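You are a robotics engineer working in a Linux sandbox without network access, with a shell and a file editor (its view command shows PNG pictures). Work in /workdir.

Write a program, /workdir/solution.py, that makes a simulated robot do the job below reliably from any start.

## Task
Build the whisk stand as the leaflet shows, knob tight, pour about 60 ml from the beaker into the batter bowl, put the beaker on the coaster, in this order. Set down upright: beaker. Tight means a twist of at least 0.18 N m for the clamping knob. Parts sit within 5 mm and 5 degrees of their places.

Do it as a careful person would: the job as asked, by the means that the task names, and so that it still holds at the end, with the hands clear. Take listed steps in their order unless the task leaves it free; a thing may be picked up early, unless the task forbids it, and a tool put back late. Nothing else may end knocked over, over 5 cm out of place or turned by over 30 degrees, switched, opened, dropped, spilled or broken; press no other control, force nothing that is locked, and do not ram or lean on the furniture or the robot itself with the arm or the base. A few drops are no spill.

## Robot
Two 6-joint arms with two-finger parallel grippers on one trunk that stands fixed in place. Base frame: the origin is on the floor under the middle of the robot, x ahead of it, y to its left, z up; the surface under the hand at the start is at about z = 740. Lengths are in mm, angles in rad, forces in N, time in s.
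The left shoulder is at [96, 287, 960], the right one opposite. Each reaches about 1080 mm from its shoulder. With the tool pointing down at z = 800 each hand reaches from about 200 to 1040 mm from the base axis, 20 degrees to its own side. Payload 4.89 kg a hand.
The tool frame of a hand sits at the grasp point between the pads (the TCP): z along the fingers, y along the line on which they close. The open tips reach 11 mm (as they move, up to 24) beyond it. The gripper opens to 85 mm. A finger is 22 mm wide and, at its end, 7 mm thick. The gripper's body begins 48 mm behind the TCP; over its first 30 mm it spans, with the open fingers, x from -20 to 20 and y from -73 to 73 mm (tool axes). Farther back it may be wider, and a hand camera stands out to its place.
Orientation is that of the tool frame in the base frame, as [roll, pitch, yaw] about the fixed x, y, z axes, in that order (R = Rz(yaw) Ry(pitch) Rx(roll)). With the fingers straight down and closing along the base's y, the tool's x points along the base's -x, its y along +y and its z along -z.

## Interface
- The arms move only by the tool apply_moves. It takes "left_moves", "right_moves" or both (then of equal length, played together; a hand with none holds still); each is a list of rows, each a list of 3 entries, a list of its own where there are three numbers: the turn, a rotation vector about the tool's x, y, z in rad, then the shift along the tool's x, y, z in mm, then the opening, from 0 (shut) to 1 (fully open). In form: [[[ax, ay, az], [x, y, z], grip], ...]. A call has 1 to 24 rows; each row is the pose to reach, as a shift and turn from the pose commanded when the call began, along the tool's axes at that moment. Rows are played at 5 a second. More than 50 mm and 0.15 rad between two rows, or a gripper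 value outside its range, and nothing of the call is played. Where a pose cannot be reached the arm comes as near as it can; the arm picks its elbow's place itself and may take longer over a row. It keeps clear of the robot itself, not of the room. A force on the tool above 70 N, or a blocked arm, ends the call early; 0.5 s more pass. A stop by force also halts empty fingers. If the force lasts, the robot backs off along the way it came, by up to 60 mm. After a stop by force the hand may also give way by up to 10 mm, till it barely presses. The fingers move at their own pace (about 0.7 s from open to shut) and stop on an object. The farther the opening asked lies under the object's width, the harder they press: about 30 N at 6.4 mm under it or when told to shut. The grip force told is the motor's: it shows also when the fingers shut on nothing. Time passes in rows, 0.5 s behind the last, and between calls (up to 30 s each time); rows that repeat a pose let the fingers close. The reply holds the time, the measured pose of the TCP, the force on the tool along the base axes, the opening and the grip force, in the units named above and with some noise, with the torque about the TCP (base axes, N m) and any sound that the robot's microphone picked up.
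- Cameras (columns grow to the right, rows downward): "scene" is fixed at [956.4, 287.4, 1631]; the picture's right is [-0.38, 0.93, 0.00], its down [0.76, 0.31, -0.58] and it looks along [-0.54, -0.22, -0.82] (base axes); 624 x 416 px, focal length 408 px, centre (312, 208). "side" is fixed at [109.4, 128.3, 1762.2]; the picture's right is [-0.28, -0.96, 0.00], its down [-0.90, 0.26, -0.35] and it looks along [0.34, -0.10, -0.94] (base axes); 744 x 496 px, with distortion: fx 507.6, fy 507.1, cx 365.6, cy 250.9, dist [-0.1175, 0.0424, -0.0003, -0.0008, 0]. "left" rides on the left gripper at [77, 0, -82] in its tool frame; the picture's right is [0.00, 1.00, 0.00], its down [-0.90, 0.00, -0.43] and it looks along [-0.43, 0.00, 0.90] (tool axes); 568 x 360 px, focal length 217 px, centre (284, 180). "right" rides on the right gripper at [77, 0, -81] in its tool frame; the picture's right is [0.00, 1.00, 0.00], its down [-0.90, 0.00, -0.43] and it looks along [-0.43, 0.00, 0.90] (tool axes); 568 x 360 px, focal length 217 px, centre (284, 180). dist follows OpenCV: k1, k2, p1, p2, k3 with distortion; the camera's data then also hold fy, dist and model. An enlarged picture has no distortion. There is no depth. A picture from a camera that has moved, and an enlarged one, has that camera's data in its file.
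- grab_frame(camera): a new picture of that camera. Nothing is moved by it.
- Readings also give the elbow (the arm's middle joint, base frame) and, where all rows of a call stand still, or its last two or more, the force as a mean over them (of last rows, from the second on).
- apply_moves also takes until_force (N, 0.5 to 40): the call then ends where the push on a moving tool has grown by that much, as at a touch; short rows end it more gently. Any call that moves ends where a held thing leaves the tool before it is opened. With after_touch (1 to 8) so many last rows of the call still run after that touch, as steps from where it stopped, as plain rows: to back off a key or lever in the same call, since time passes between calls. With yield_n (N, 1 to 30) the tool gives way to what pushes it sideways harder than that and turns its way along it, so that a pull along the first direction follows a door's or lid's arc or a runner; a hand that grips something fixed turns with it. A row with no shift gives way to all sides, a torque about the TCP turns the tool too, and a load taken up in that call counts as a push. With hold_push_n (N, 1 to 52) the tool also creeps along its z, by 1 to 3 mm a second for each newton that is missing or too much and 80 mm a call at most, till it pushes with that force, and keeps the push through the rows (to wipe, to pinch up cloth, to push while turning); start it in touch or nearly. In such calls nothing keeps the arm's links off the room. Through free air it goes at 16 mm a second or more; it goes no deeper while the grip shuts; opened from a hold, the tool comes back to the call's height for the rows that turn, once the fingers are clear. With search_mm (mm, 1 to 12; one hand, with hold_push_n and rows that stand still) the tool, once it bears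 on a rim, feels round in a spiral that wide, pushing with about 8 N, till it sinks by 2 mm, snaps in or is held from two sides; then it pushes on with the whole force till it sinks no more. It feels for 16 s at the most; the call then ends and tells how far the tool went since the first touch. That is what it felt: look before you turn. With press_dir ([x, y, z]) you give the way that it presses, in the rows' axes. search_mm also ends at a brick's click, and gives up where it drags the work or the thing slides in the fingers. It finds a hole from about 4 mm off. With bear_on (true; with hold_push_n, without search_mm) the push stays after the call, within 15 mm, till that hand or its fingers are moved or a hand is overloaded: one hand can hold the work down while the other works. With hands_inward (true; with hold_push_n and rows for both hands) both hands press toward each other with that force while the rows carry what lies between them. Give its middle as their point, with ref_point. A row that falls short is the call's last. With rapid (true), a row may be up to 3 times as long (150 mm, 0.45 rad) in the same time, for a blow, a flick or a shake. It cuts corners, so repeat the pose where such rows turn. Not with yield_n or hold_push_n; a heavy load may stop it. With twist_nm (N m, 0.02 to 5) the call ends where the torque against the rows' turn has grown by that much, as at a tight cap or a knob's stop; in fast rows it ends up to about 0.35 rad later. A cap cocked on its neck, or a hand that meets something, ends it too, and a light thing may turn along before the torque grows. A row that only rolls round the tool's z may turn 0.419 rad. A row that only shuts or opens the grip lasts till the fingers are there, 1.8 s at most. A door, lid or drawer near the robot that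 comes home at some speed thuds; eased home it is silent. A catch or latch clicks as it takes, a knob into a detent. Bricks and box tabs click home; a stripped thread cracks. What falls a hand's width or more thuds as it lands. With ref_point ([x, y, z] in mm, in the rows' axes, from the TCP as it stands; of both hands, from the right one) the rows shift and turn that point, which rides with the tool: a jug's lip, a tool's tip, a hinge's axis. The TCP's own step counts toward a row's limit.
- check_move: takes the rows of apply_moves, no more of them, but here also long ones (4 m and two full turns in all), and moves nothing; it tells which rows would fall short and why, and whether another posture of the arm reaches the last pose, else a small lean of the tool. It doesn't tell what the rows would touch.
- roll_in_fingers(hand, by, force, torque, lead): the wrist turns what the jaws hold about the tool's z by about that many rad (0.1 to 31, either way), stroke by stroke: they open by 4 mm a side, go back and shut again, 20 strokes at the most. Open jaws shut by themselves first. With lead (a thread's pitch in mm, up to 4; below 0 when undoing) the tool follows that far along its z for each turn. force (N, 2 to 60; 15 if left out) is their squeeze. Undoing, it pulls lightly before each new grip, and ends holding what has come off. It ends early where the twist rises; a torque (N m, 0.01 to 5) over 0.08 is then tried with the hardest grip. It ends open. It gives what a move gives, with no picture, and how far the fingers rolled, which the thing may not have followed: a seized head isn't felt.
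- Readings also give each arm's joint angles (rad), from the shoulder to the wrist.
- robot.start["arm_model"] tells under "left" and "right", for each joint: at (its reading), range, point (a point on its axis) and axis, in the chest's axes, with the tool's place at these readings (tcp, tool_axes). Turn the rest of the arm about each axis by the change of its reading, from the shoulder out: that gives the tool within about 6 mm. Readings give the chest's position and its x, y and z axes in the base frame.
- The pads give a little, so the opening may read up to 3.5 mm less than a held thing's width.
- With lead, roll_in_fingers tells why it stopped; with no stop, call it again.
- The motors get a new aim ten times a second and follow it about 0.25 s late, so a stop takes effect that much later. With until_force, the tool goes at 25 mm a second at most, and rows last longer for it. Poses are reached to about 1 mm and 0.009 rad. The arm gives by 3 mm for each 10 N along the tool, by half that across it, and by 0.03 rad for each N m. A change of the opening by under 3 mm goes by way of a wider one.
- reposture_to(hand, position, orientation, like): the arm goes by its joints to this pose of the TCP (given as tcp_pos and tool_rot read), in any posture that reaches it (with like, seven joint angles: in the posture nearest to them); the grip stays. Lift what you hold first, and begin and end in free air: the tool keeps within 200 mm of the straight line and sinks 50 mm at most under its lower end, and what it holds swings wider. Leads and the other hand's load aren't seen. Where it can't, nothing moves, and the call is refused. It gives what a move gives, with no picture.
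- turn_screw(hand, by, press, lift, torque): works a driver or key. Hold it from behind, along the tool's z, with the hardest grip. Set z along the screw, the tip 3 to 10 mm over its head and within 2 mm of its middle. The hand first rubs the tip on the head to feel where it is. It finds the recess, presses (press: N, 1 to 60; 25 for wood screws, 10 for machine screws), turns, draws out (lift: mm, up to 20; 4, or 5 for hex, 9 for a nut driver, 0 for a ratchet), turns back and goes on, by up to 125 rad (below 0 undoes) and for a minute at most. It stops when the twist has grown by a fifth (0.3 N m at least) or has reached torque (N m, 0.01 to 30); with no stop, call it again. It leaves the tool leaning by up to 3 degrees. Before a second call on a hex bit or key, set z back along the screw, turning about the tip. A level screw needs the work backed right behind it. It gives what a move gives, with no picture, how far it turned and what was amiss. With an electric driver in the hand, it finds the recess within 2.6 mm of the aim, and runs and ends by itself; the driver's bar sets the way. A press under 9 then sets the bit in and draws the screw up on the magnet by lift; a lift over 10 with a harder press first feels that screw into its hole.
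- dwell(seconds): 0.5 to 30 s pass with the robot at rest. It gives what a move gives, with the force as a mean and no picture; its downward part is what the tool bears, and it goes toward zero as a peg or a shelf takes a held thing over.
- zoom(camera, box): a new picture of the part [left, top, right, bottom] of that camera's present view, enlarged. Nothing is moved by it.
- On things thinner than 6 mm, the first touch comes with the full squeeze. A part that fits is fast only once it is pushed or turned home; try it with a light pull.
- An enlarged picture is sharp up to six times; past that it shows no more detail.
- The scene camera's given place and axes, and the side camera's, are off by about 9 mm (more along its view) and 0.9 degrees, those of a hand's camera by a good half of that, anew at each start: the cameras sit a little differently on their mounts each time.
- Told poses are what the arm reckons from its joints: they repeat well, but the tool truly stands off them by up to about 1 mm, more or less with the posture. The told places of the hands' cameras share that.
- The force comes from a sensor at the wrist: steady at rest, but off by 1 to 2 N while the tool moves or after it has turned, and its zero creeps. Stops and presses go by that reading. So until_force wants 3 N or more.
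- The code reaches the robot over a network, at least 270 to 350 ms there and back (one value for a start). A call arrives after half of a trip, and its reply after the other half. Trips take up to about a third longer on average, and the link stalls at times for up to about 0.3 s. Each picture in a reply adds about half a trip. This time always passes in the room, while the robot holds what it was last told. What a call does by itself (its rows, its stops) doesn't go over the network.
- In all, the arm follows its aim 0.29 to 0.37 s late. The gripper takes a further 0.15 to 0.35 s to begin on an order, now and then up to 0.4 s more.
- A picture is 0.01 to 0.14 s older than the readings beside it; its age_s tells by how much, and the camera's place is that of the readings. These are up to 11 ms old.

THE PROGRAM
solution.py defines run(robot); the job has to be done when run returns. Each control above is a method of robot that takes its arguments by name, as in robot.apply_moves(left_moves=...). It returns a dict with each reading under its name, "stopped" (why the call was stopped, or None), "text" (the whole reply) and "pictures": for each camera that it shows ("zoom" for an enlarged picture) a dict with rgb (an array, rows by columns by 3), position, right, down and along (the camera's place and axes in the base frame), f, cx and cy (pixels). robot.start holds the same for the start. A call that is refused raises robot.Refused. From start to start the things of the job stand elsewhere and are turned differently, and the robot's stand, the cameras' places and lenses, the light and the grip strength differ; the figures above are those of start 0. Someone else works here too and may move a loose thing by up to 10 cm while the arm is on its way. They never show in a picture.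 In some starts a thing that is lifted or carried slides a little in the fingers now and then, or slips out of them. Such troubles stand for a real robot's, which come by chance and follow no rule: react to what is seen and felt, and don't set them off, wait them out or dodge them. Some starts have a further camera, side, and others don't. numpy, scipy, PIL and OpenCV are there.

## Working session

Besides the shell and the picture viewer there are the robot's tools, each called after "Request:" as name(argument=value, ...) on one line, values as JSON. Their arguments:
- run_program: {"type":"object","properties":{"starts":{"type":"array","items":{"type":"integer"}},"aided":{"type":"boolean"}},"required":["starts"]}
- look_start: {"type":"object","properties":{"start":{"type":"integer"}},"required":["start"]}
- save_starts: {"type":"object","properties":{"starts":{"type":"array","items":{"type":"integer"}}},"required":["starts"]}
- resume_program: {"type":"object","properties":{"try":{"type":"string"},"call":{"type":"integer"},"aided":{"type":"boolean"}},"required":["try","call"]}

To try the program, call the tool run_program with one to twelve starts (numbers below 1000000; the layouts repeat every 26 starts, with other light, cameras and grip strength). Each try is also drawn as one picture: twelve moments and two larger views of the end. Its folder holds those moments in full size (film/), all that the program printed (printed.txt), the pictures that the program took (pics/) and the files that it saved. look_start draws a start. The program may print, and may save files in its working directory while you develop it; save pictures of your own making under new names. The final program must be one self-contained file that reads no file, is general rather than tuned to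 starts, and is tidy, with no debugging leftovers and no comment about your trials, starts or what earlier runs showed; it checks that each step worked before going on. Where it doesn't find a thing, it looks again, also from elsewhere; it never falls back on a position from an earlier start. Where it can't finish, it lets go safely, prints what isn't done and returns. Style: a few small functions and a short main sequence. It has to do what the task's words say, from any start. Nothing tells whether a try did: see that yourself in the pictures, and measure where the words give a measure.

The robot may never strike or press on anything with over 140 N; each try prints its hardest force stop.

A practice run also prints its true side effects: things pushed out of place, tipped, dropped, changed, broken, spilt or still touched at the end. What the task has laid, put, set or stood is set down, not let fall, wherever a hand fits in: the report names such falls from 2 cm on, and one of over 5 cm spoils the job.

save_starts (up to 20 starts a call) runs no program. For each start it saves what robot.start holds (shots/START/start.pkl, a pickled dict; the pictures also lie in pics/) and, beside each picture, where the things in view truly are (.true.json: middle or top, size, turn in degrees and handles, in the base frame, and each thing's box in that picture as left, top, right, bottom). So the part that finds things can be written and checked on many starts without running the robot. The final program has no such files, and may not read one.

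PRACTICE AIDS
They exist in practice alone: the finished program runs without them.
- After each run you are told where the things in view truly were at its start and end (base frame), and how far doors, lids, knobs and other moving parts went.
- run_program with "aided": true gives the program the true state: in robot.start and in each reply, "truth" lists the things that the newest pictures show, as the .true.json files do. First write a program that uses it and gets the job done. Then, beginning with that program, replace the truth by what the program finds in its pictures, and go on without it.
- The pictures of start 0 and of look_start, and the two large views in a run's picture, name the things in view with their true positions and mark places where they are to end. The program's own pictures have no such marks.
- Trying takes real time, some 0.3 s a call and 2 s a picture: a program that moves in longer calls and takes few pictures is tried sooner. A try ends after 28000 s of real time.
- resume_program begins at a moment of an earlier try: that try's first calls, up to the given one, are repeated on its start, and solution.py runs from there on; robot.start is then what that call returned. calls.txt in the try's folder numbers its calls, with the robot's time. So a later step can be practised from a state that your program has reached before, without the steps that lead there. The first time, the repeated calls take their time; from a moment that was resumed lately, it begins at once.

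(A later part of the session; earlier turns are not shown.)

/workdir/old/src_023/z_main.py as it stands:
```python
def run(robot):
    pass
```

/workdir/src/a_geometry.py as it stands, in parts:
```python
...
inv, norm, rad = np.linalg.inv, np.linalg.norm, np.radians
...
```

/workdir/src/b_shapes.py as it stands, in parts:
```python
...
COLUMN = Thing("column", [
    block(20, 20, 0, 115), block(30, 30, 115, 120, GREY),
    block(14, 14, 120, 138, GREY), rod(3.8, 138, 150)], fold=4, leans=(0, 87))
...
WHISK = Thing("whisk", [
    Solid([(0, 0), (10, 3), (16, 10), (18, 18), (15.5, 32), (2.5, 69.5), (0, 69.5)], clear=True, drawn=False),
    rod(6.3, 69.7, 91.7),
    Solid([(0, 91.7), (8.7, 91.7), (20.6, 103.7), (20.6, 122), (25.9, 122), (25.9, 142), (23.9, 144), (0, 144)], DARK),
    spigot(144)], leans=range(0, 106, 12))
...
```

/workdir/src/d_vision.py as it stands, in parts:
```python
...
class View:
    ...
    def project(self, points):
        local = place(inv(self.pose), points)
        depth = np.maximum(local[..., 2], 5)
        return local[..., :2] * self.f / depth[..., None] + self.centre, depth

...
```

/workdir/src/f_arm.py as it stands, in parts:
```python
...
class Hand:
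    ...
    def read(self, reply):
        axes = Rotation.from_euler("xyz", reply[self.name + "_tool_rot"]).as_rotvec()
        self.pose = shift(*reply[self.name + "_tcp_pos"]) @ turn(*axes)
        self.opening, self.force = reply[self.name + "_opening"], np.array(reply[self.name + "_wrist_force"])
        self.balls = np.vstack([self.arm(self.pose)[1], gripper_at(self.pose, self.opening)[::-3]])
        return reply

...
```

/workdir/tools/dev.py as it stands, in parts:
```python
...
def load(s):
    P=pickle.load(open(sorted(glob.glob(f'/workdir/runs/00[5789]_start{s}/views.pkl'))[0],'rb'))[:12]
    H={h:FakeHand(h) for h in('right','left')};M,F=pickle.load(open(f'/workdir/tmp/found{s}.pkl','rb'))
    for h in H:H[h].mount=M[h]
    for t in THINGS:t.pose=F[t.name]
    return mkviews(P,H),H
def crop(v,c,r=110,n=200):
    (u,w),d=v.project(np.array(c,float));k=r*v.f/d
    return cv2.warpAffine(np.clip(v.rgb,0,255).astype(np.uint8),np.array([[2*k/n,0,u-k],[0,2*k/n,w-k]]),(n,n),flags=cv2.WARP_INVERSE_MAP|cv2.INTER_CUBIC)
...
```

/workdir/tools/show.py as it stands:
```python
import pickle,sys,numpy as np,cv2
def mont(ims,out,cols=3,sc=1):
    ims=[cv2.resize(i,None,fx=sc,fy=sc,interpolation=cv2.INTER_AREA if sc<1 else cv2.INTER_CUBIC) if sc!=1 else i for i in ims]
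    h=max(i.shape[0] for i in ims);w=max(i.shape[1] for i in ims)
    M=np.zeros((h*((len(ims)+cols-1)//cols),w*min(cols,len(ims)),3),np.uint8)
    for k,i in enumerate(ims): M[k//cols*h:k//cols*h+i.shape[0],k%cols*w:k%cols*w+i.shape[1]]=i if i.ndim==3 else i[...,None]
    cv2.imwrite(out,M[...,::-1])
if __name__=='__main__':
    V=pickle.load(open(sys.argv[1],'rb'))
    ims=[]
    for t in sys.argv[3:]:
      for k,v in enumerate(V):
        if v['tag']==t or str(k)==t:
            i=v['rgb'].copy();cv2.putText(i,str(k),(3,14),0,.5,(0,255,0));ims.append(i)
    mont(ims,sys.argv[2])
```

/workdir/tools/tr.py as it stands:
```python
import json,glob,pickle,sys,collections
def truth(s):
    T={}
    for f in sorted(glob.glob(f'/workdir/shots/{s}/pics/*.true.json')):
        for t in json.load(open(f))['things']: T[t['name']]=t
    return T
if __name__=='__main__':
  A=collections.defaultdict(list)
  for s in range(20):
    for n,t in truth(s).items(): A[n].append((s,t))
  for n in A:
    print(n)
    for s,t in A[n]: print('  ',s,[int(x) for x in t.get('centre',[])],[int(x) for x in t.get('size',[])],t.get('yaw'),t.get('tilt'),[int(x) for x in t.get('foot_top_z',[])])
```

```bash
cd /workdir && cat src/g_look.py src/h_grip.py
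```

```text
# ---------------------------------------------------------------- looking

LOOKOUTS = [(300, 40, 1200, 0, 5), (520, 30, 1190, -90, -15), (720, 200, 1220, -140, 5),
            (680, 330, 1220, 0, -15), (540, 500, 1200, 90, 10), (360, 300, 1200, 20, -20)]
LIKE_ENOUGH = 0.25


def tour(hands, raised=0):
    """Views of the whole table by each free hand in turn."""
    views = []
    for hand in (hand for hand in hands if not hand.held):
        park(hand.other)
        hand.grip = 1.0
        for spot in LOOKOUTS:
            with contextlib.suppress(Trouble):
                travel(hand, shift(z=raised) @ lookout(hand, *spot))
                views.append(hand.look())
    return views


def find(things, views):
    """Seeks the things; those that the views don't show are left without a pose."""
    cues = Cues(views)
    BARE_SPOTS[:] = cues.bare_spots()
    for thing in things:
        thing.pose = None
    for thing in sorted(THINGS, key=things.__contains__):
        if thing in things:
            score, pose = search(thing, views, cues)
            thing.pose = pose if score > LIKE_ENOUGH else None
        if thing.pose is not None and thing is not BOARD:
            cues.strike(thing)


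def first_calibration(hands, views):
    """Takes for the foot the guess that the cameras' mounts can be fitted to best."""
    trials = []
    for guess in guesses(FOOT, Cues(views, high=(1170, 640, TABLE_Z + 70)))[:5]:
        FOOT.pose, hands[0].mount, hands[1].mount = guess, np.eye(4), np.eye(4)
        calibrate(hands, [FOOT], views, (16, 12, 9, 6, 4, 3, 2))
        trials.append((likeness(FOOT, FOOT.pose, views), [hand.mount for hand in hands]))
        if trials[-1][0] > 0.55:
            break
    hands[0].mount, hands[1].mount = max(trials, key=lambda trial: trial[0])[1]


def survey(hands):
    views = tour(hands)
    first_calibration(hands, views)
    find(THINGS, views)
    flat = [thing for thing in (BOARD, FOOT, REST) if thing.pose is not None]
    if BOARD in flat:
        BOARD.pose[2, 3] = TABLE_Z + 0.2
    calibrate(hands, flat, views, (4, 3, 2, 2))
    for thing in THINGS:
        if thing.pose is not None and thing not in flat:
            thing.pose = fit(thing, thing.pose, views, thing.slack, (3, 2))
    missing = [thing for thing in THINGS if thing.pose is None]
    if missing:
        find(missing, views + tour(hands[::-1], 80))


def seek(hands, needed, raised):
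    """Looks round again where a needed thing is lost, for it and for all that has moved."""
    if any(thing.pose is None for thing in needed):
        views = tour(sorted(hands, key=lambda hand: -norm(hand.pose - hand.home)), raised)
        find([thing for thing in THINGS if not (thing.seated or holder(hands, thing))
              and (thing.pose is None or likeness(thing, thing.pose, views) < LIKE_ENOUGH)], views)
        for thing in needed:
            if thing.pose is None:
                raise Trouble(f"the {thing.name} is not to be seen")
        for thing in SEATS:
            thing.pose = seat(thing) if thing.seated else thing.pose


# ---------------------------------------------------------------- gripping

Grip = collections.namedtuple("Grip", "pose width depth cost")

# Where the pads meet each thing: point, width, how far the tips reach past it, tilts off its axis, cost.
PINCHES = {
    COLUMN: [((0, 0, 129), 14, 7, [0], 0), ((0, 0, 78), 20, 2.5, [45, 60], 0.3),
             ((0, 0, 55), 20, 4, [60, 75], 1), ((0, 0, 90), 20, 6, [90], 1)],
    BOWL: [((0, 70.5, 64), 4.4, 11, [0], 0)],
    ARM: [((-3, 0, 11), 34, 7, [0], 0), ((-45, 0, 11), 24, 7, [0], 0.7),
          ((0, 0, 13), 34, 4, [20, 40], 1), ((-55, 0, 13), 24, 4, [20, 40], 1.5)],
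    KNOB: [((0, 0, 18), 31, 8, [0], 0)],
    WHISK: [((0, 0, 135), 51.8, 9, [0], 0), ((0, 0, 136), 51.8, 6, [30, 45, 60, 75], 0.3),
            ((0, 0, 136), 51.8, 15, [90], 0.3)],
    MOTOR: [((0, 0, 56), 48, 15, [45, 60, 75, 90], 0), ((0, 0, 105), 22, 4, [0], 3)],
    BATTERY: [((0, 0, 26), 46.6, 12, [0, 25, 45], 0), ((0, 0, 22), 46.6, 14, [65, 90], 0.3)],
    BEAKER: [((0, 0, 62), 53, 20, [52, 60], 0)]}


def grips(thing):
    """The ways to hold a thing, as poses of the tool in its frame."""
    sky = np.arctan2(thing.pose[2, 1], thing.pose[2, 0])
    headings = around(max(thing.fold, 2)) if thing.fold else sky + around(24)
    for point, width, depth, tilts, cost in PINCHES[thing]:
        for heading, tilt in itertools.product(headings, rad(tilts)):
            for flip in around(2 if (tilt and thing is not BEAKER) or thing is BOWL else 1):
                lean = turn(x=-0.18) if thing is BOWL else turn(y=-tilt)
                spot = shift(*point) @ turn(z=heading) if thing is ARM else turn(z=heading) @ shift(*point)
                yield Grip(spot @ lean @ turn(z=flip) @ DOWN @ shift(z=depth - tip_z(width)), width, depth, cost)


def pick_cost(hand, thing, grip):
    """The cost of taking the thing so, and the opening to come with."""
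    pose = thing.pose @ grip.pose
    if pose[2, 2] > -0.3:
        return np.inf, 0
    shut = strain(hand, pose, grip.width, [thing])
    best = np.inf, 0
    for spare in (26, 16, 9) if shut < np.inf else ():
        opening = grip.width + spare
        way = max(strain(hand, shift(z=z) @ pose, opening, [] if z else [thing]) for z in (0, 18, 50))
        best = min(best, (grip.cost + max(shut, way) + 10 / spare, opening))
    return best


def choose(hands, thing, plan):
    """The best hand, grip and opening, counting the cost of what plan(hand, grip) does after the pick."""
    picks = [(*pick_cost(hand, thing, grip), hand, grip) for hand in hands for grip in grips(thing)]
    least, best = np.inf, None
    for cost, opening, hand, grip in sorted(picks, key=lambda pick: pick[0]):
        total = cost + plan(hand, grip)[0] if cost + 0.5 < least else np.inf
        if total < least:
            least, best = total, (hand, grip, opening)
    if not best:
        raise Trouble(f"no hand can take the {thing.name}")
    return best


def facing(grip):
    """The heading of the fingers round the thing's axis."""
    return np.arctan2(grip.pose[1, 2], grip.pose[0, 2])


def holder(hands, thing):
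    return next((hand for hand in hands if hand.held is thing), None)


def close_view(hand, thing):
    return hand.look(place(thing.pose, thing.skin))


def best_fit(thing, views, slack, frame):
    """The best of several fits that begin a little off the thing's pose."""
    nudges = np.diag(np.minimum(slack, [2, 2, 2, 0, 0.05, 0.3 * (thing is KNOB)]))
    nudges = [0 * nudges[0]] + [sign * nudge for nudge in nudges if nudge.max() > 0.04 for sign in (-1, 1)]
    starts = [frame @ step(nudge) @ inv(frame) @ thing.pose for nudge in nudges]
    poses = [fit(thing, start, views, slack, (3, 2, 1.2, 0.8), frame) for start in starts]
    poses.append(fit(thing, thing.pose, views, slack, (12, 9, 6, 4, 3, 2, 1.2, 0.8), frame))
    return max(poses, key=lambda pose: likeness(thing, pose, views))


def refit(thing, views, slack=None):
    """Corrects the thing's pose, if the last view shows it about there."""
    pose = best_fit(thing, views, slack or thing.slack, shift(*thing.centre))
    if likeness(thing, pose, views[-1:]) < LIKE_ENOUGH:
        raise lost(thing)
    thing.pose = pose


def examine(hand, thing, grip):
    """Close views of the thing from both sides of a grip."""
    park(hand.other)
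    hand.grip, views, pose = 1.0, [], thing.pose @ grip.pose
    for side in (-80, 80):
        spots = (shift(*side * unit(pose[:3, 1] * [1, 1, 0]) + z * UP) @ pose @ shift(z=-40) for z in range(60, 300, 40))
        spot = next((spot for spot in spots if room_at(hand, spot) > 26), None)
        if spot is not None:
            travel(hand, spot)
        views.append(close_view(hand, thing))
    return views


def grasp(hand, thing, grip, opening, views):
    hand.grip = min(opening / 85, 1.0)
    travel(hand, shift(z=45) @ thing.pose @ grip.pose)
    refit(thing, views + [close_view(hand, thing)])
    if hand.go(thing.pose @ grip.pose, until_force=8)["stopped"]:
        raise lost(thing, "is blocked by something")
    hand.open_to(0)
    if not max(grip.width - 5, 1.1) < hand.opening < grip.width + 4:
        hand.open_to(opening)
        raise lost(thing, "was missed")
    hold = inv(hand.pose) @ thing.pose
    hand.held, hand.hold = thing, shift(y=(inv(grip.pose) - hold)[1, 3]) @ hold
    hand.pinch, hand.heard = grip, ""


def fetch(hands, thing, plan):
    """Picks the thing up, unless it is held already; gives the hand and what is planned for it."""
    hand = holder(hands, thing)
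    if not hand:
        hand, grip, opening = choose(hands, thing, plan)
        views = examine(hand, thing, grip)
        refit(thing, views)
        grasp(hand, thing, grip, opening, views)
        hand.go(shift(z=30) @ hand.pose, 6)
    return hand, plan(hand, hand.pinch._replace(pose=inv(hand.hold)))[1]


def check_hold(hand):
    """Sees how the thing sits in the fingers now, and gives the view of it."""
    thing, grip = hand.held, hand.pinch
    thing.pose = hand.pose @ hand.hold
    views = [close_view(hand, thing)]
    pads = hand.pose @ shift(z=tip_z(grip.width) - grip.depth)
    firm, slid = (best_fit(thing, views, slack, pads) for slack in (FIRM, RIM_HELD if thing is BOWL else PINCHED))
    thing.pose = slid if likeness(thing, slid, views) > 1.25 * likeness(thing, firm, views) else firm
    hand.hold = inv(hand.pose) @ thing.pose
    return views[0]


def release(hand):
    """Opens the fingers and draws them off upward."""
    hand.held.pose, hand.held = hand.pose @ hand.hold, None
    hand.pinch = hand.pinch._replace(pose=inv(hand.hold))
    hand.open_to(hand.pinch.width + 20)
    hand.go(shift(z=55) @ hand.pose)
```

```bash
cd /workdir && cat src/i_build.py src/j_pour.py src/z_main.py
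```

```text
# ---------------------------------------------------------------- building the stand

# What each part rests on and where, how high up on the part that is, how deep it goes in,
# and how far short of that a light push may leave it.
Seat = collections.namedtuple("Seat", "base point height depth proud")
SEATS = {
    COLUMN: Seat(FOOT, (SOCKET_X, 0, 16), 0, 36, 5), BOWL: Seat(FOOT, (SEAT_X, 0, 16), 0, 8, 8),
    ARM: Seat(COLUMN, (0, 0, 120), 0, 30, 5), KNOB: Seat(COLUMN, (0, 0, 140), 0, 10, 9),
    WHISK: Seat(ARM, (RING_X, 0, 20), 122, 122, 5), MOTOR: Seat(WHISK, (0, 0, 144), 0, 12, 7),
    BATTERY: Seat(MOTOR, (0, 0, 100), 0, 12, 7), BEAKER: Seat(COASTER, (0, 0, 8), 0, 10, 8)}
KNOB_PITCH, KNOB_TORQUE = 1.25, 0.3


def seat(thing, above=0):
    base, point, height, *_ = SEATS[thing]
    return upright(base.pose @ shift(*point)) @ shift(z=above - height)


def plan_seat(thing, hand, grip):
    """The cost and the best heading of the thing at its seat."""
    return min((strain(hand, seat(thing) @ turn(z=heading) @ grip.pose, grip.width + 20, [thing]), heading)
               for heading in around(thing.fold or 12))


def plan_aside(thing, hand, grip):
    """The cost and the tool's pose for putting the thing on the bare table."""
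    lying = thing is WHISK or grip.pose[2, 2] > -0.35
    attitude = turn(y=rad(87) * lying) @ turn(z=-facing(grip)) @ shift(*-thing.middle)
    tool = shift(z=-place(attitude, thing.skin)[:, 2].min()) @ attitude @ grip.pose
    spots = [spot for spot in BARE_SPOTS if gaps(np.array([[*spot, 90]]), [thing])[1:].min() > 0]
    spots.sort(key=lambda spot: norm(spot - hand.base))
    poses = [shift(*spot) @ turn(z=heading) @ tool for spot in spots[:18:3] for heading in around(12)]
    return min(((strain(hand, pose, grip.width + 26, [thing]), pose) for pose in poses),
               key=lambda way: way[0], default=(np.inf, None))


def put_aside(hands, thing):
    plan = functools.partial(plan_aside, thing)
    hand, goal = fetch(hands, thing, plan)
    if goal is None:
        raise Trouble(f"there is no room for the {thing.name}")
    travel(hand, shift(z=30) @ goal)
    hand.go(shift(z=-4) @ goal, 3, until_force=4)
    release(hand)


def in_the_way(thing):
    """Whether the loose whisk rests on the thing or on the foot."""
    if WHISK.seated or WHISK.pose is None or thing is WHISK:
        return False
    return min(other.distance(other.pose, place(WHISK.pose, WHISK.skin)).min() for other in (thing, FOOT)) < 4


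def vantage(hand):
    """A pose near the held thing's seat from which the camera sees that seat past the thing."""
    thing = hand.held
    base, depth = SEATS[thing].base, SEATS[thing].depth
    mouth = place(seat(thing, depth + 2), [(20 * np.cos(a), 20 * np.sin(a), 0) for a in around(12)])
    over = seat(thing, depth + 32) @ inv(hand.hold)

    def cost(pose):
        thing.pose, hand.wide.told = pose @ hand.hold, pose @ hand.bracket
        u, v = (hand.wide.project(mouth)[0] / hand.wide.centre).T
        seen = (abs(u - 1) < 0.9) & (abs(v - 0.6) < 0.55) & base.shows(base.pose, mouth, hand.wide.pose[:3, 3])
        return norm(pose - over) / 100 - 5 * seen.mean() + strain(hand, pose, hand.opening, [thing])

    offsets = [(r * np.cos(a), r * np.sin(a)) for r in (40, 70, 120) for a in around(8)]
    poses = sorted((shift(*offset) @ over for offset in offsets), key=cost)
    return next((pose for pose in poses if room_at(hand, pose) > 15), over)


def align(hand):
    """Brings the held thing just over its seat, looking at both on the way."""
    thing = hand.held
    base, depth = SEATS[thing].base, SEATS[thing].depth
    park(hand.other)
    travel(hand, vantage(hand))
    check_hold(hand)
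    refit(base, [close_view(hand, base)], SETTLED)
    hand.go(seat(thing, depth + 25) @ inv(hand.hold))
    check_hold(hand)
    hand.go(seat(thing, depth + 4) @ inv(hand.hold), 10, until_force=8)


def lower(hand, force):
    """Lowers the held thing until it bears with that force; gives its height over its seat."""
    def height():
        return (hand.pose @ hand.hold - seat(hand.held))[2, 3]

    hand.go(shift(z=-height() - 6 - force / 3) @ hand.pose, 3, until_force=force)
    return height()


def insert(hand):
    proud = SEATS[hand.held].proud
    if lower(hand, 8) > proud:
        hand.play([hand.pose], hold_push_n=10, search_mm=5, press_dir=(-hand.pose[2, :3]).tolist())
        if lower(hand, 5) > proud + 1:
            raise Trouble(f"the {hand.held.name} does not go in")


def tighten(hand):
    """Screws the held knob down; one that jams early is undone again."""
    rolled = 0
    for _ in range(5):
        reply = hand.read(hand.robot.roll_in_fingers(hand=hand.name, by=25, lead=KNOB_PITCH, torque=KNOB_TORQUE))
        rolled += reply["fingers rolled"]
        if reply["stopped"]:
            break
    if rolled < 15 or "torque" not in str(reply["stopped"]):
        hand.read(hand.robot.roll_in_fingers(hand=hand.name, by=-min(rolled + 3, 31), lead=-KNOB_PITCH))
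        raise Trouble("the knob does not screw down")


def press_home(hand, thing):
    """Presses on the thing's top with shut fingers."""
    top = shift(*place(thing.pose, (0, 0, thing.skin[:, 2].max() + tip_z(0))))
    pose = min((top @ turn(z=heading) @ DOWN for heading in around(8)), key=lambda pose: strain(hand, pose, 0, [thing]))
    travel(hand, shift(z=40) @ pose)
    hand.open_to(0)
    hand.go(shift(z=-25) @ pose, 3, until_force=42)
    hand.go(shift(z=55) @ hand.pose)


def check_seat(hand, thing):
    """Looks whether the thing sits in its place; the bowl is slid to the middle of its ring."""
    thing.pose = seat(thing)
    for _ in range(4):
        views = examine(hand, thing, hand.pinch)
        refit(thing, views, SLIDE if thing is BOWL else FLAT)
        miss = (seat(thing) - thing.pose)[:3, 3]
        if thing is not BOWL or norm(miss) < 1.8:
            break
        grasp(hand, thing, hand.pinch, hand.pinch.width + 20, views)
        hand.go(shift(*miss[:2]) @ hand.pose, 2)
        release(hand)
        thing.pose = seat(thing)
    if norm(miss) > (15 if thing is BEAKER else 5):
        raise Trouble(f"the {thing.name} sits {norm(miss):.0f} mm off")
    thing.seated = True


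def mount(thing, hands):
    if holder(hands, WHISK) and thing is not WHISK or in_the_way(thing):
        put_aside(hands, WHISK)
    hand, heading = fetch(hands, thing, functools.partial(plan_seat, thing))
    hand.hold = hand.hold @ turn(z=-heading)
    align(hand)
    insert(hand)
    if thing is KNOB:
        tighten(hand)
    if thing in (MOTOR, BATTERY):
        lower(hand, 28)
    release(hand)
    if thing in (MOTOR, BATTERY) and "snap" not in hand.heard:
        press_home(hand, thing)
    check_seat(hand, thing)


# ---------------------------------------------------------------- pouring

POUR_ML, ML_PER_MM = 60, 1.5
# The batter is thick: what stays in the beaker, as a level, depends on how far it is tipped.
STAYING_LEVELS, TILTS = (17.5, 24, 30.5, 47), rad((108, 102, 96, 84))


def pouring(plan, tilt):
    """The beaker's pose, tipped that far with its lip over the bowl."""
    bearing, aim, spin = plan
    lip = shift(-50, 0, 75.5 + np.interp(tilt, rad([0, 20, 65]), [105, 100, 55]))
    return seat(BOWL) @ turn(z=bearing) @ lip @ turn(z=aim) @ turn(y=tilt) @ shift(-26, 0, -85) @ turn(z=spin)


def plan_pour(known, hand, grip):
    """The cost, the side from which the beaker is tipped, the way that it points and how the hand holds it."""
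    def cost(plan):
        worst = 0
        for tilt in rad([108, 0, 55, 30, 80]):
            worst = max(worst, strain(hand, pouring(plan, tilt) @ tool, grip.width, [BEAKER]))
            skin = np.pad(place(pouring(plan, tilt), BEAKER.skin[:150]), ((0, 0), (0, 1)))
            room = gaps(skin, [BEAKER]).min() if worst < np.inf else 0
            if room < 6:
                return np.inf
            worst = max(worst, 25 / room)
        return worst

    tool, key = turn(z=-facing(grip)) @ grip.pose, (hand, *grip.pose[2].round(2))
    if key not in known:
        plans = itertools.product(rad(range(-75, 76, 15)), rad(range(-80, 81, 20)), rad([-65, -55, 55, 65]))
        known[key] = *min((cost(plan), plan) for plan in plans), plan_seat(BEAKER, hand, grip)[0]
    tipping, (bearing, aim, spin), setting_down = known[key]
    return tipping + setting_down, (bearing, aim, spin - facing(grip))


def level(view, contrast):
    """The height of the lowest edge of that contrast on the near wall of the beaker."""
    eye = place(inv(BEAKER.pose), view.pose[:3, 3])
    heights, bearings = np.arange(8, 84, 0.5)[:, None], np.linspace(-0.6, 0.6, 25)
    spokes = np.exp(1j * (np.arctan2(eye[1], eye[0]) + bearings)) * (22 + heights / 30)
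    jump = 0
    for slant in range(-12, 13, 2):
        wall = place(BEAKER.pose, np.dstack([spokes.real, spokes.imag, heights + slant * bearings]))
        shade = np.log(sample(view.rgb, view.project(wall)[0]) + 15)
        sharp, lasting = shade[9:-5] - shade[5:-9], shade[14:] - shade[:-14]
        jump = np.maximum(jump, norm(np.median([sharp, lasting], axis=2), axis=2).min(0))
    first = np.argmax(jump > min(contrast, 0.6 * jump.max()))
    return np.average(heights[7:-7, 0][first:first + 5], weights=jump[first:first + 5] + 1e-9)


def flatten_coaster(hands):
    """Pushes a coaster that rocks on the board's edge a little farther onto the board."""
    at = place(inv(BOARD.pose), COASTER.centre)[:2]
    way = BOARD.pose[:2, :2] @ (np.clip(at, [-350, -140], [350, 140]) - at)
    if 11 < norm(way) < 42:
        frame = shift(*COASTER.pose[:2, 3], TABLE_Z + 3 + tip_z(40)) @ turn(z=np.arctan2(way[1], way[0]))
        ways = [(hand, frame @ shift(-62) @ turn(z=flip) @ DOWN) for hand in hands for flip in around(2)]
        hand, pose = min(ways, key=lambda way: strain(*way, 40))
        before = COASTER.centre
        refit(COASTER, examine(hand, COASTER, Grip(inv(COASTER.pose) @ pose, 40, 0, 0)))
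        hand.grip, pose = 40 / 85, shift(*(COASTER.centre - before)[:2]) @ pose
        travel(hand, shift(z=30) @ pose)
        hand.go(pose, until_force=8)
        hand.go(shift(*way + 11 * unit(way)) @ hand.pose, 3, until_force=8)
        hand.go(shift(*-5 * unit(way), 55) @ hand.pose)
        COASTER.pose = shift(*COASTER.centre[:2] + way, TABLE_Z + 8)


def pour(hands):
    hand, plan = fetch(hands, BEAKER, functools.partial(plan_pour, {}))
    park(hand.other)
    travel(hand, pouring(plan, 0) @ inv(hand.hold))
    now = level(check_hold(hand), 0.08 if BEAKER.full else 0.25)
    BEAKER.full = BEAKER.full or now
    aim = wanted = BEAKER.full - POUR_ML / ML_PER_MM
    for _ in range(3):
        if now > wanted + 5:
            tilts = np.linspace(0, np.interp(aim, STAYING_LEVELS, TILTS), 21)
            poses = [pouring(plan, tilt) @ inv(hand.hold) for tilt in tilts]
            hand.play(poses[1:])
            hand.robot.dwell(seconds=5)
            reached = min(range(len(poses)), key=lambda k: norm(rotvec(inv(hand.pose) @ poses[k])))
            hand.play(poses[reached::-1])
            now = level(check_hold(hand), 0.08)
            aim -= (now - wanted) / 2
    print(f"About {(BEAKER.full - now) * ML_PER_MM:.0f} ml are poured.")


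# ---------------------------------------------------------------- the job

def attempt(hands, action, needed):
    """Tries the action a few times, backing off and looking round between the tries."""
    for tried in range(5):
        try:
            seek(hands, needed, 40 * (tried % 3))
            action(hands)
            return True
        except (Trouble, hands[0].robot.Refused) as trouble:
            print(f"Trouble: {trouble}.")
            back_off(hands)
    return False


def back_off(hands):
    for hand in hands:
        with contextlib.suppress(Trouble):
            if hand.pose[2, 3] < 1000 or room_at(hand, hand.pose) < 25:
                hand.go(shift(z=max(50, 1000 - hand.pose[2, 3])) @ hand.pose, until_force=25)


def withdraw(hands):
    """Puts down what is still held and takes the hands clear."""
    for hand in hands:
        with contextlib.suppress(Trouble):
            if hand.held:
                put_aside(hands, hand.held)
            park(hand)


def run(robot):
    hands = Hand(robot, "right"), Hand(robot, "left")
    hands[0].other, hands[1].other = hands[::-1]
    steps = [("look round", survey, [])]
    steps += [(f"fit the {part.name}", functools.partial(mount, part), [FOOT, part]) for part in list(SEATS)[:-1]]
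    steps += [("lay the coaster flat", flatten_coaster, [FOOT, BOARD, COASTER]),
              ("pour", pour, [FOOT, BEAKER, COASTER]),
              ("put the beaker on the coaster", functools.partial(mount, BEAKER), [FOOT, BEAKER, COASTER])]
    while steps and attempt(hands, *steps[0][1:]):
        steps.pop(0)
    withdraw(hands)
    print("Not done: " + ", ".join(name for name, *_ in steps) if steps else "Done.")
```

```bash
cd /workdir && cat tools/hooks.py tools/dry.py tools/dryall.sh tools/dev.py tools/v.py
```

```text
# ================= development hooks
import pickle, time, os, traceback, glob
np.set_printoptions(precision=2, suppress=True, linewidth=200)
cv2.setNumThreads(1)
def six(T): return np.r_[T[:3,3],np.degrees(rotvec(T))]
NAMES={'board':'yellow backdrop board','leaflet':'whisk stand leaflet','column rest':'column rest','whisk holder':'whisk holder','coaster':'coaster','foot':'whisk stand foot','column':'steel column','bowl':'batter bowl','holder arm':'holder arm','knob':'clamping knob','whisk':'geared whisk','motor':'blender motor','battery':'battery pack','beaker':'beaker'}
class Spy:
    def __init__(s,robot): s.r=robot;s.n=0;s.start=robot.start;s.Refused=robot.Refused;s.truth={};s.clock=robot.start.get('clock',0);s.hands=None;s.last={}
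    def __getattr__(s,name):
        def call(**k):
            s.dump()
            r=getattr(s.r,name)(**k);s.n+=1
            if 'clock' in r: s.clock=r['clock'];s.last={a:b for a,b in r.items() if a not in('pictures','truth')}
            T=r.get('truth')
            if T:
                for t in (T['things'] if isinstance(T,dict) and 'things' in T else T): s.truth[t['name']]=t
            if name not in('zoom','grab_frame'):
                h=k.get('hand') or ('left' if 'left_moves' in k else 'right')
                o={a:(np.round(b,2).tolist() if not isinstance(b,(str,bool)) else b) for a,b in k.items() if not a.endswith('moves')}
                txt=' | '.join(l for l in r['text'].splitlines() if not l.startswith(('left_','right_','clock','chest','left joints','right joints','left joint','right joint')) and l.strip())
                m=k.get(h+'_moves')
                log(f"#{s.n} {s.clock:.0f}s {name[:5]} {h[0]} n={len(m) if m else ''} g={m[-1][2]*85 if m else -1:.0f} {o or ''} p={r.get(h+'_tcp_pos')} F={r.get(h+'_wrist_force')} M={r.get(h+'_moment')} op={r.get(h+'_opening')} {txt[:500]}")
            return r
        return call
    def dump(s):
        if s.hands:
            os.makedirs('state',exist_ok=True)
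            pickle.dump(dict(last=s.last,things={t.name:{k:v for k,v in vars(t).items() if k in('pose','seated','full')} for t in THINGS},hands=[{k:(v.name if k=='held' and v else tuple(v) if isinstance(v,tuple) else v) for k,v in vars(h).items() if k not in('robot','other','wide')} for h in s.hands]),open(f'state/{s.n}.pkl','wb'))
LOG=[]
def log(*a):
    if not LOG: LOG.append(open('log.txt','w'))
    print(*a,file=LOG[0],flush=True)
def err(t):
    g=SPY.truth.get(NAMES[t.name])
    return f"err {t.centre-g['centre']} tilt {np.degrees(angle(t.pose[:3,2],UP)):.1f}/{g['tilt']} yaw {np.degrees(np.arctan2(t.pose[1,0],t.pose[0,0])):.1f}/{g['yaw']}" if g and t.pose is not None else ''
_look=Hand.look
def look(s,points=None):
    v=_look(s,points);os.makedirs('views',exist_ok=True)
    pickle.dump(dict(v.picture,cam=s.name,tool=s.pose,opening=s.opening),open(f'views/{SPY.n}.pkl','wb'));v.n=SPY.n
    return v
Hand.look=look
_vi=View.__init__
def vi(s,picture,hand): _vi(s,picture,hand);s.picture=picture;s.n=0
View.__init__=vi
_fit=best_fit;_like=likeness;QUIET=[0];SHOT=[0]
def best_fit(thing,views,slack,frame):
    p=_fit(thing,views,slack,frame);pose=thing.pose
    if not QUIET[0] and len(views)<6:
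        f=shift(*place(pose,thing.middle)) if frame is None else frame
        old,thing.pose=thing.pose,p
        log(f'   fit {thing.name} v{[v.n for v in views]} like {_like(thing,p,views[-1:]):.2f} moved',six(inv(f)@p@inv(pose)@f),'at',p[:3,3],err(thing));thing.pose=old
        v=views[-1];im=np.clip(v.rgb,0,255).astype(np.uint8)
        for u,w in np.rint(v.project(thing.edges(p,v.pose[:3,3])[0])[0]).astype(int):
            if 0<=u<im.shape[1]-1 and 0<=w<im.shape[0]-1 and v.free[w,u]: im[w:w+2,u:u+2]=(0,255,0)
        cv2.putText(im,str(v.n),(3,14),0,.5,(255,0,0));cv2.imwrite(f'views/{v.n}.jpg',im[...,::-1])
    return p
def wrap(name,quiet=False,show=None):
    if name not in globals(): return
    f=globals()[name]
    def g(*a,**k):
        t=time.process_time();QUIET[0]+=quiet
        try: r=f(*a,**k)
        except Trouble as e: log('!!',name,e);raise
        finally: QUIET[0]-=quiet
        log(f'>> {name}',[x.name for x in a if hasattr(x,'name')],f'cpu {time.process_time()-t:.1f}',show(r,a) if show else '')
        return r
    globals()[name]=g
def shw(ts,views=None): return ''.join(f"\n      {t.name} {None if t.pose is None else six(t.pose)} {'%.2f'%_like(t,t.pose,views) if views and t.pose is not None else ''} {err(t)}" for t in ts)
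wrap('find',True,lambda r,a:shw(a[0],a[1]))
wrap('survey',False,lambda r,a:str([six(h.mount) for h in a[0]]))
wrap('choose',False,lambda r,a:f'{r[0].name} grip {six(r[1].pose)} w {r[1].width} open {r[2]} posture {r[0].posture(a[1].pose@r[1].pose)}')
for _n in ('fetch','mount','pour','tighten','insert','put_aside','press_home','flatten_coaster','back_off'): wrap(_n)
wrap('level',False,lambda r,a:f'v{a[0].n} {r:.1f}');wrap('lower',False,lambda r,a:f'{r:.1f}');wrap('check_seat',False,lambda r,a:f'miss {(a[1].pose-seat(a[1]))[:3,3]}')
wrap('check_hold',False,lambda r,a:f'{a[0].held.name} hold {six(a[0].hold)} {err(a[0].held)}')
def restore(robot,folder,n):
    S=pickle.load(open(f'/workdir/runs/{folder}/state/{n}.pkl','rb'));now=robot.start
    robot.start=pickle.load(open(f'/workdir/runs/{folder}/start.pkl','rb'));pickle.dump(robot.start,open('start.pkl','wb'))
    hands=[Hand(robot,h['name']) for h in S['hands']];hands[0].other,hands[1].other=hands[::-1]
    for t in THINGS: vars(t).update(S['things'][t.name])
    for h,d in zip(hands,S['hands']):
        vars(h).update(d);h.held={t.name:t for t in THINGS}.get(h.held)
        if d.get('pinch'): h.pinch=Grip(*d['pinch'])
    for h in hands: h.read(S['last'])
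    robot.n=n;robot.hands=hands;robot.last=S['last']
    return hands
_hi=Hand.__init__
def hi(s,robot,name):
    _hi(s,robot,name);robot.hands=(robot.hands or [])+[s]
Hand.__init__=hi
_run=run
def run(robot):
    global SPY
    SPY=Spy(robot)
    if 'arm_model' in robot.start and robot.start.get('clock',1)==0: pickle.dump(dict(robot.start),open('start.pkl','wb'))
    try: globals().get('trial',_run)(SPY)
    except Exception: log(traceback.format_exc());print(traceback.format_exc()[-150:])
    SPY.dump();log('end',SPY.clock,'cpu',time.process_time())
exec(open('/workdir/tools/dev.py').read());exec(open('/workdir/src/z_main.py').read())
class Dry:
    class Refused(Exception): pass
    def __init__(s,start): s.start=start;s.r={k:v for k,v in start.items() if k!='pictures'};s.t=0;s.width=0
    def apply_moves(s,**k):
        n='left' if 'left_moves' in k else 'right';rows=k[n+'_moves'];s.t+=len(rows)*.2+.9
        T=shift(*s.r[n+'_tcp_pos'])@turn(*Rotation.from_euler('xyz',s.r[n+'_tool_rot']).as_rotvec());last=np.eye(4)
        for a,p,g in rows:
            W=shift(*p)@turn(*a);d=inv(last)@W;last=W
            assert norm(d[:3,3])<=50 and norm(rotvec(d))<=.15,'row too long'
        T=T@W;s.r.update({n+'_tcp_pos':T[:3,3],n+'_tool_rot':Rotation.from_matrix(T[:3,:3]).as_euler('xyz'),n+'_opening':g*85 or s.width,'text':'heard: snap','stopped':None})
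        return s.r
    def dwell(s,**k): pass
Hand.look=lambda s,p=None:None
def refit(*a): pass
def check_hold(h): h.held.pose=h.pose@h.hold
def tighten(h): pass
def lower(h,f): h.go(seat(h.held)@inv(h.hold));return 0
def level(v,c): return 65 if c>.1 else 25
_choose=choose
def choose(hands,thing,plan):
    t=time.process_time()
    try: r=_choose(hands,thing,plan)
    except Trouble:
        if thing not in SEEN: SEEN.append(thing);explain(hands,thing,plan)
        raise
    h,g,o=r;h.robot.width=g.width;p=plan(h,g)
    OUT.append(f"{thing.name[:4]}:{h.name[0]} t{np.degrees(np.arccos(np.clip(-g.pose[2,2],-1,1))):.0f} {pick_cost(h,thing,g)[0]:.1f}+{p[0]:.1f}"+(f' cpu{time.process_time()-t:.0f}' if time.process_time()-t>2 else '')+(f' {np.degrees([*p[1][:2],p[1][2]+facing(g)]).round()}' if thing is BEAKER else ''))
    return r
def seek(*a): pass
_route=route
def route(hand,goal):
    try: return _route(hand,goal)
    except Trouble:
        if 'r' not in SEEN:
            SEEN.append('r');print('ROUTE',hand.name,hand.held and hand.held.name)
            for p in (hand.pose,goal): print('   ',p[:3,3],hand.posture(p),[(round(room_at(hand,shift(z=z)@p)),why(hand,shift(z=z)@p,max(hand.opening,85*hand.grip),[hand.held])[1]) for z in (0,22,44,66,100,150,200,300)])
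        raise
for s in sys.argv[1:] or (0,1,2,3,4,6,7,9,10,11,12,13,16,17,18,19):
    M,F=pickle.load(open(f'/workdir/tmp/found{s}.pkl','rb'));OUT=[];SEEN=[]
    f=f'/workdir/tmp/spots{s}.pkl'
    if not os.path.exists(f): pickle.dump(Cues(load(s)[0],high=(1170,640,TABLE_Z+8)).bare_spots(),open(f,'wb'))
    BARE_SPOTS[:]=pickle.load(open(f,'rb'))
    def survey(hands):
        for t in THINGS:t.pose=F[t.name];t.seated=False;t.full=None
    R=Dry(pickle.load(open(f'/workdir/shots/{int(s)%20}/start.pkl','rb')));t=time.process_time()
    run(R);print(s,len(BARE_SPOTS),'spots',f'{R.t:.0f}s cpu {time.process_time()-t:.0f}',' | '.join(OUT),flush=True)
cd /workdir
python3 tools/dry.py 0 1 2 3 4 6 7 9 > tmp/o1.txt 2>&1 &
python3 tools/dry.py 10 11 12 13 16 17 18 19 > tmp/o2.txt 2>&1; wait; cat tmp/o1.txt tmp/o2.txt | grep -v -E "^Done|^About|^Not done" | uniq | cut -c1-400
import os
os.environ['OPENBLAS_NUM_THREADS']='1'
import sys,pickle,time,glob,types
sys.path.insert(0,'/workdir/tools')
for _f in sorted(glob.glob('/workdir/src/[a-y]_*.py')): exec(compile(open(_f).read(),_f,'exec'))
from show import mont
from tr import truth
np.set_printoptions(precision=2,suppress=True,linewidth=200)
class FakeHand:
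    def __init__(s,n): s.name=n;s.mount=np.eye(4)
def six(T): return np.r_[T[:3,3],np.degrees(rotvec(T))]
def draw(view,pairs,sc=2,crop=False,col=(0,255,0)):
    im=cv2.resize(np.clip(view.rgb,0,255).astype(np.uint8),None,fx=sc,fy=sc,interpolation=cv2.INTER_CUBIC)
    A=[]
    for th,pose in pairs:
        if pose is None: continue
        p,_=view.project(th.edges(pose,view.pose[:3,3])[0]);p=(p+.5)*sc-.5;A.append(p)
        for u,v in np.rint(p).astype(int):
            if 0<=u<im.shape[1]-1 and 0<=v<im.shape[0]-1: im[v:v+1+(sc>1.5),u:u+1+(sc>1.5)]=col
    if crop:
        A=np.vstack(A);lo=np.maximum(A.min(0)-15,0).astype(int);hi=np.maximum((A.max(0)+15).astype(int),lo+5)
        im=im[lo[1]:hi[1],lo[0]:hi[0]]
        if im.size==0: im=np.zeros((5,5,3),np.uint8)
    return im
NAMES={'board':'yellow backdrop board','leaflet':'whisk stand leaflet','column rest':'column rest','whisk holder':'whisk holder','coaster':'coaster','foot':'whisk stand foot','column':'steel column','bowl':'batter bowl','holder arm':'holder arm','knob':'clamping knob','whisk':'geared whisk','motor':'blender motor','battery':'battery pack','beaker':'beaker'}
def mkviews(P,H):
    V=[]
    for p in P:
        h=H[p['cam']];h.pose=p['tool'];h.opening=p.get('opening',85);V.append(View(p,h))
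    return V
def load(s):
    P=pickle.load(open(sorted(glob.glob(f'/workdir/runs/00[5789]_start{s}/views.pkl'))[0],'rb'))[:12]
    H={h:FakeHand(h) for h in('right','left')};M,F=pickle.load(open(f'/workdir/tmp/found{s}.pkl','rb'))
    for h in H:H[h].mount=M[h]
    for t in THINGS:t.pose=F[t.name]
    return mkviews(P,H),H
def crop(v,c,r=110,n=200):
    (u,w),d=v.project(np.array(c,float));k=r*v.f/d
    return cv2.warpAffine(np.clip(v.rgb,0,255).astype(np.uint8),np.array([[2*k/n,0,u-k],[0,2*k/n,w-k]]),(n,n),flags=cv2.WARP_INVERSE_MAP|cv2.INTER_CUBIC)
def state(run,n):
    S=pickle.load(open(f'/workdir/runs/{run}/state/{n}.pkl','rb'));H={}
    for d in S['hands']: H[d['name']]=h=FakeHand(d['name']);vars(h).update(d)
    for t in THINGS: vars(t).update(S['things'][t.name])
    return H
def rviews(run,ns,H): return mkviews([pickle.load(open(f'/workdir/runs/{run}/views/{n}.pkl','rb')) for n in ns],H)
class FakeRobot:
    def __init__(s,start): s.start=start
def real_hands(run,n):
    S=pickle.load(open(f'/workdir/runs/{run}/state/{n}.pkl','rb'))
    robot=FakeRobot(pickle.load(open(f'/workdir/runs/{run}/start.pkl','rb')))
    hands=[Hand(robot,h['name']) for h in S['hands']];hands[0].other,hands[1].other=hands[::-1]
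    for t in THINGS: vars(t).update(S['things'][t.name])
    for h,d in zip(hands,S['hands']):
        vars(h).update(d);h.held={t.name:t for t in THINGS}.get(h.held)
        if d.get('pinch'): h.pinch=Grip(*d['pinch'])
    for h in hands: h.read(S['last'])
    return hands

def why(hand,pose,opening,but=()):
    slack,arm=hand.arm(pose);g=gripper_at(pose,opening);B=np.vstack([arm,g])
    if slack<.05: return -200+slack,'reach'
    R=[((B[:,2]-TABLE_Z-B[:,3]).min(),'table'),(gaps(B,THINGS)[1],'trunk'),(ball_gap(arm[:10],g[-14:]),'self'),(ball_gap(np.vstack([arm, g[-14:]]), hand.other.parked)-60,'other')]
    for t in THINGS:
        if t.pose is not None and t not in but:
            d=t.distance(t.pose,B[:,:3])-B[:,3];k=d.argmin();R.append((d[k],t.name+str(place(inv(pose),B[k,:3]).round())))
    return min(R)
def explain(hands,thing,plan):
    R=[]
    for h in hands:
        for g in grips(thing):
            p=thing.pose@g.pose
            if p[2,2]>-.3: continue
            w=min([why(h,p,g.width,[thing])]+[why(h,shift(z=z)@p,g.width+9,[] if z else [thing]) for z in (0,18,50)])
            R.append((round(w[0],1),w[1],h.name,six(g.pose).round().tolist(),round(p[2,2],2),round(plan(h,g)[0],1) if w[0]>-15 else 0))
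    print('EXPLAIN',thing.name,six(thing.pose))
    for r in sorted(R,reverse=True)[:8]: print('   ',*r)
import sys,glob,cv2,pickle,os
sys.path.insert(0,'/workdir/tools')
from show import mont
I=[]
for a in sys.argv[1:]:
    if 'start' in a: d=glob.glob('/workdir/runs/'+a)[-1];continue
    raw=a.endswith('r');n=a.rstrip('r')
    if not raw and os.path.exists(f'{d}/views/{n}.jpg'): I.append(cv2.imread(f'{d}/views/{n}.jpg')[...,::-1])
    else:
        i=pickle.load(open(f'{d}/views/{n}.pkl','rb'))['rgb'].copy();cv2.putText(i,n,(3,14),0,.5,(255,0,0));I.append(i)
mont(I,'/workdir/tmp/a.png',3 if len(I)!=4 else 2)
```

```bash
cd /workdir && (python3 tools/dry.py 1 > tmp/o1.txt 2>&1 &  python3 tools/dry.py 9 > tmp/o2.txt 2>&1; wait; cat tmp/o1.txt tmp/o2.txt | uniq | cut -c1-300)
```

```text
EXPLAIN whisk [ 656.13 -286.55  759.05   30.41 -100.11 -113.83]
    -5.5 whisk[ -0. -34.  15.] right [-10.0, 10.0, 140.0, 41.0, 99.0, -32.0] -0.71 2.1
    -5.5 whisk[ -0. -34.  15.] left [-10.0, 10.0, 140.0, 41.0, 99.0, -32.0] -0.71 1.9
    -7.0 whisk holder[ 3. 38.  8.] right [-7.0, 12.0, 140.0, 54.0, 94.0, -42.0] -0.86 1.8
    -7.0 whisk holder[ 3. 38.  8.] left [-7.0, 12.0, 140.0, 54.0, 94.0, -42.0] -0.86 2.0
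    -7.5 bowl[ -43.   -0. -101.] right [-9.0, 9.0, 143.0, 47.0, 113.0, -27.0] -0.67 1.4
    -7.5 bowl[ -43.   -0. -101.] left [-9.0, 9.0, 143.0, 47.0, 113.0, -27.0] -0.67 1.4
    -7.8 whisk holder[  8.  37. -25.] right [-1.0, 6.0, 136.0, 58.0, 76.0, -58.0] -0.96 inf
    -7.8 whisk holder[  8.  37. -25.] left [-1.0, 6.0, 136.0, 58.0, 76.0, -58.0] -0.96 inf
Trouble: no hand can take the whisk.
Not done: fit the whisk, fit the motor, fit the battery, lay the coaster flat, pour, put the beaker on the coaster
1 130 spots 154s cpu 8 colu:l t0 0.9+0.4 | bowl:r t10 1.1+0.4 | hold:l t0 2.6+0.6 | knob:l t0 1.3+0.6
EXPLAIN whisk [ 510.28 -122.31  763.92   22.72 -109.18 -118.69]
    0.6 foot[ 3. 38.  8.] right [-3.0, 12.0, 143.0, 104.0, -80.0, 60.0] -0.88 0.6
    0.6 foot[ 3. 38.  8.] left [-3.0, 12.0, 143.0, 104.0, -80.0, 60.0] -0.88 0.6
    0.6 foot[ -3. -38.   8.] right [-3.0, 12.0, 143.0, 76.0, 100.0, -44.0] -0.88 0.6
    0.6 foot[ -3. -38.   8.] left [-3.0, 12.0, 143.0, 76.0, 100.0, -44.0] -0.88 0.7
    0.2 foot[-8. 33. 15.] right [-4.0, 14.0, 140.0, 93.0, -71.0, 71.0] -0.95 0.5
    0.2 foot[-8. 33. 15.] left [-4.0, 14.0, 140.0, 93.0, -71.0, 71.0] -0.95 0.7
    0.2 foot[  7. -33.  15.] right [-4.0, 14.0, 140.0, 67.0, 88.0, -52.0] -0.95 0.5
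    0.2 foot[  7. -33.  15.] left [-4.0, 14.0, 140.0, 67.0, 88.0, -52.0] -0.95 0.8
Trouble: no hand can take the whisk.
Not done: fit the column, fit the bowl, fit the holder arm, fit the knob, fit the whisk, fit the motor, fit the battery, lay the coaster flat, pour, put the beaker on the coaster
9 87 spots 9s cpu 12 
```

```bash
cd /workdir && cat > tmp/c1.py <<'E'
exec(open('/workdir/tools/dev.py').read())
I=[]
for s,t in ((1,WHISK),(9,WHISK),(9,COLUMN)):
    V,H=load(s)
    c=t.centre
    V=sorted(V,key=lambda v:norm(v.project(c)[0]-[284,120])+v.project(c)[1]/3)[:3]
    I+=[crop(v,c,150,400) for v in V]
mont(I,'/workdir/tmp/a.png',3)
E
python3 tmp/c1.py
```

```text
(no output)
```

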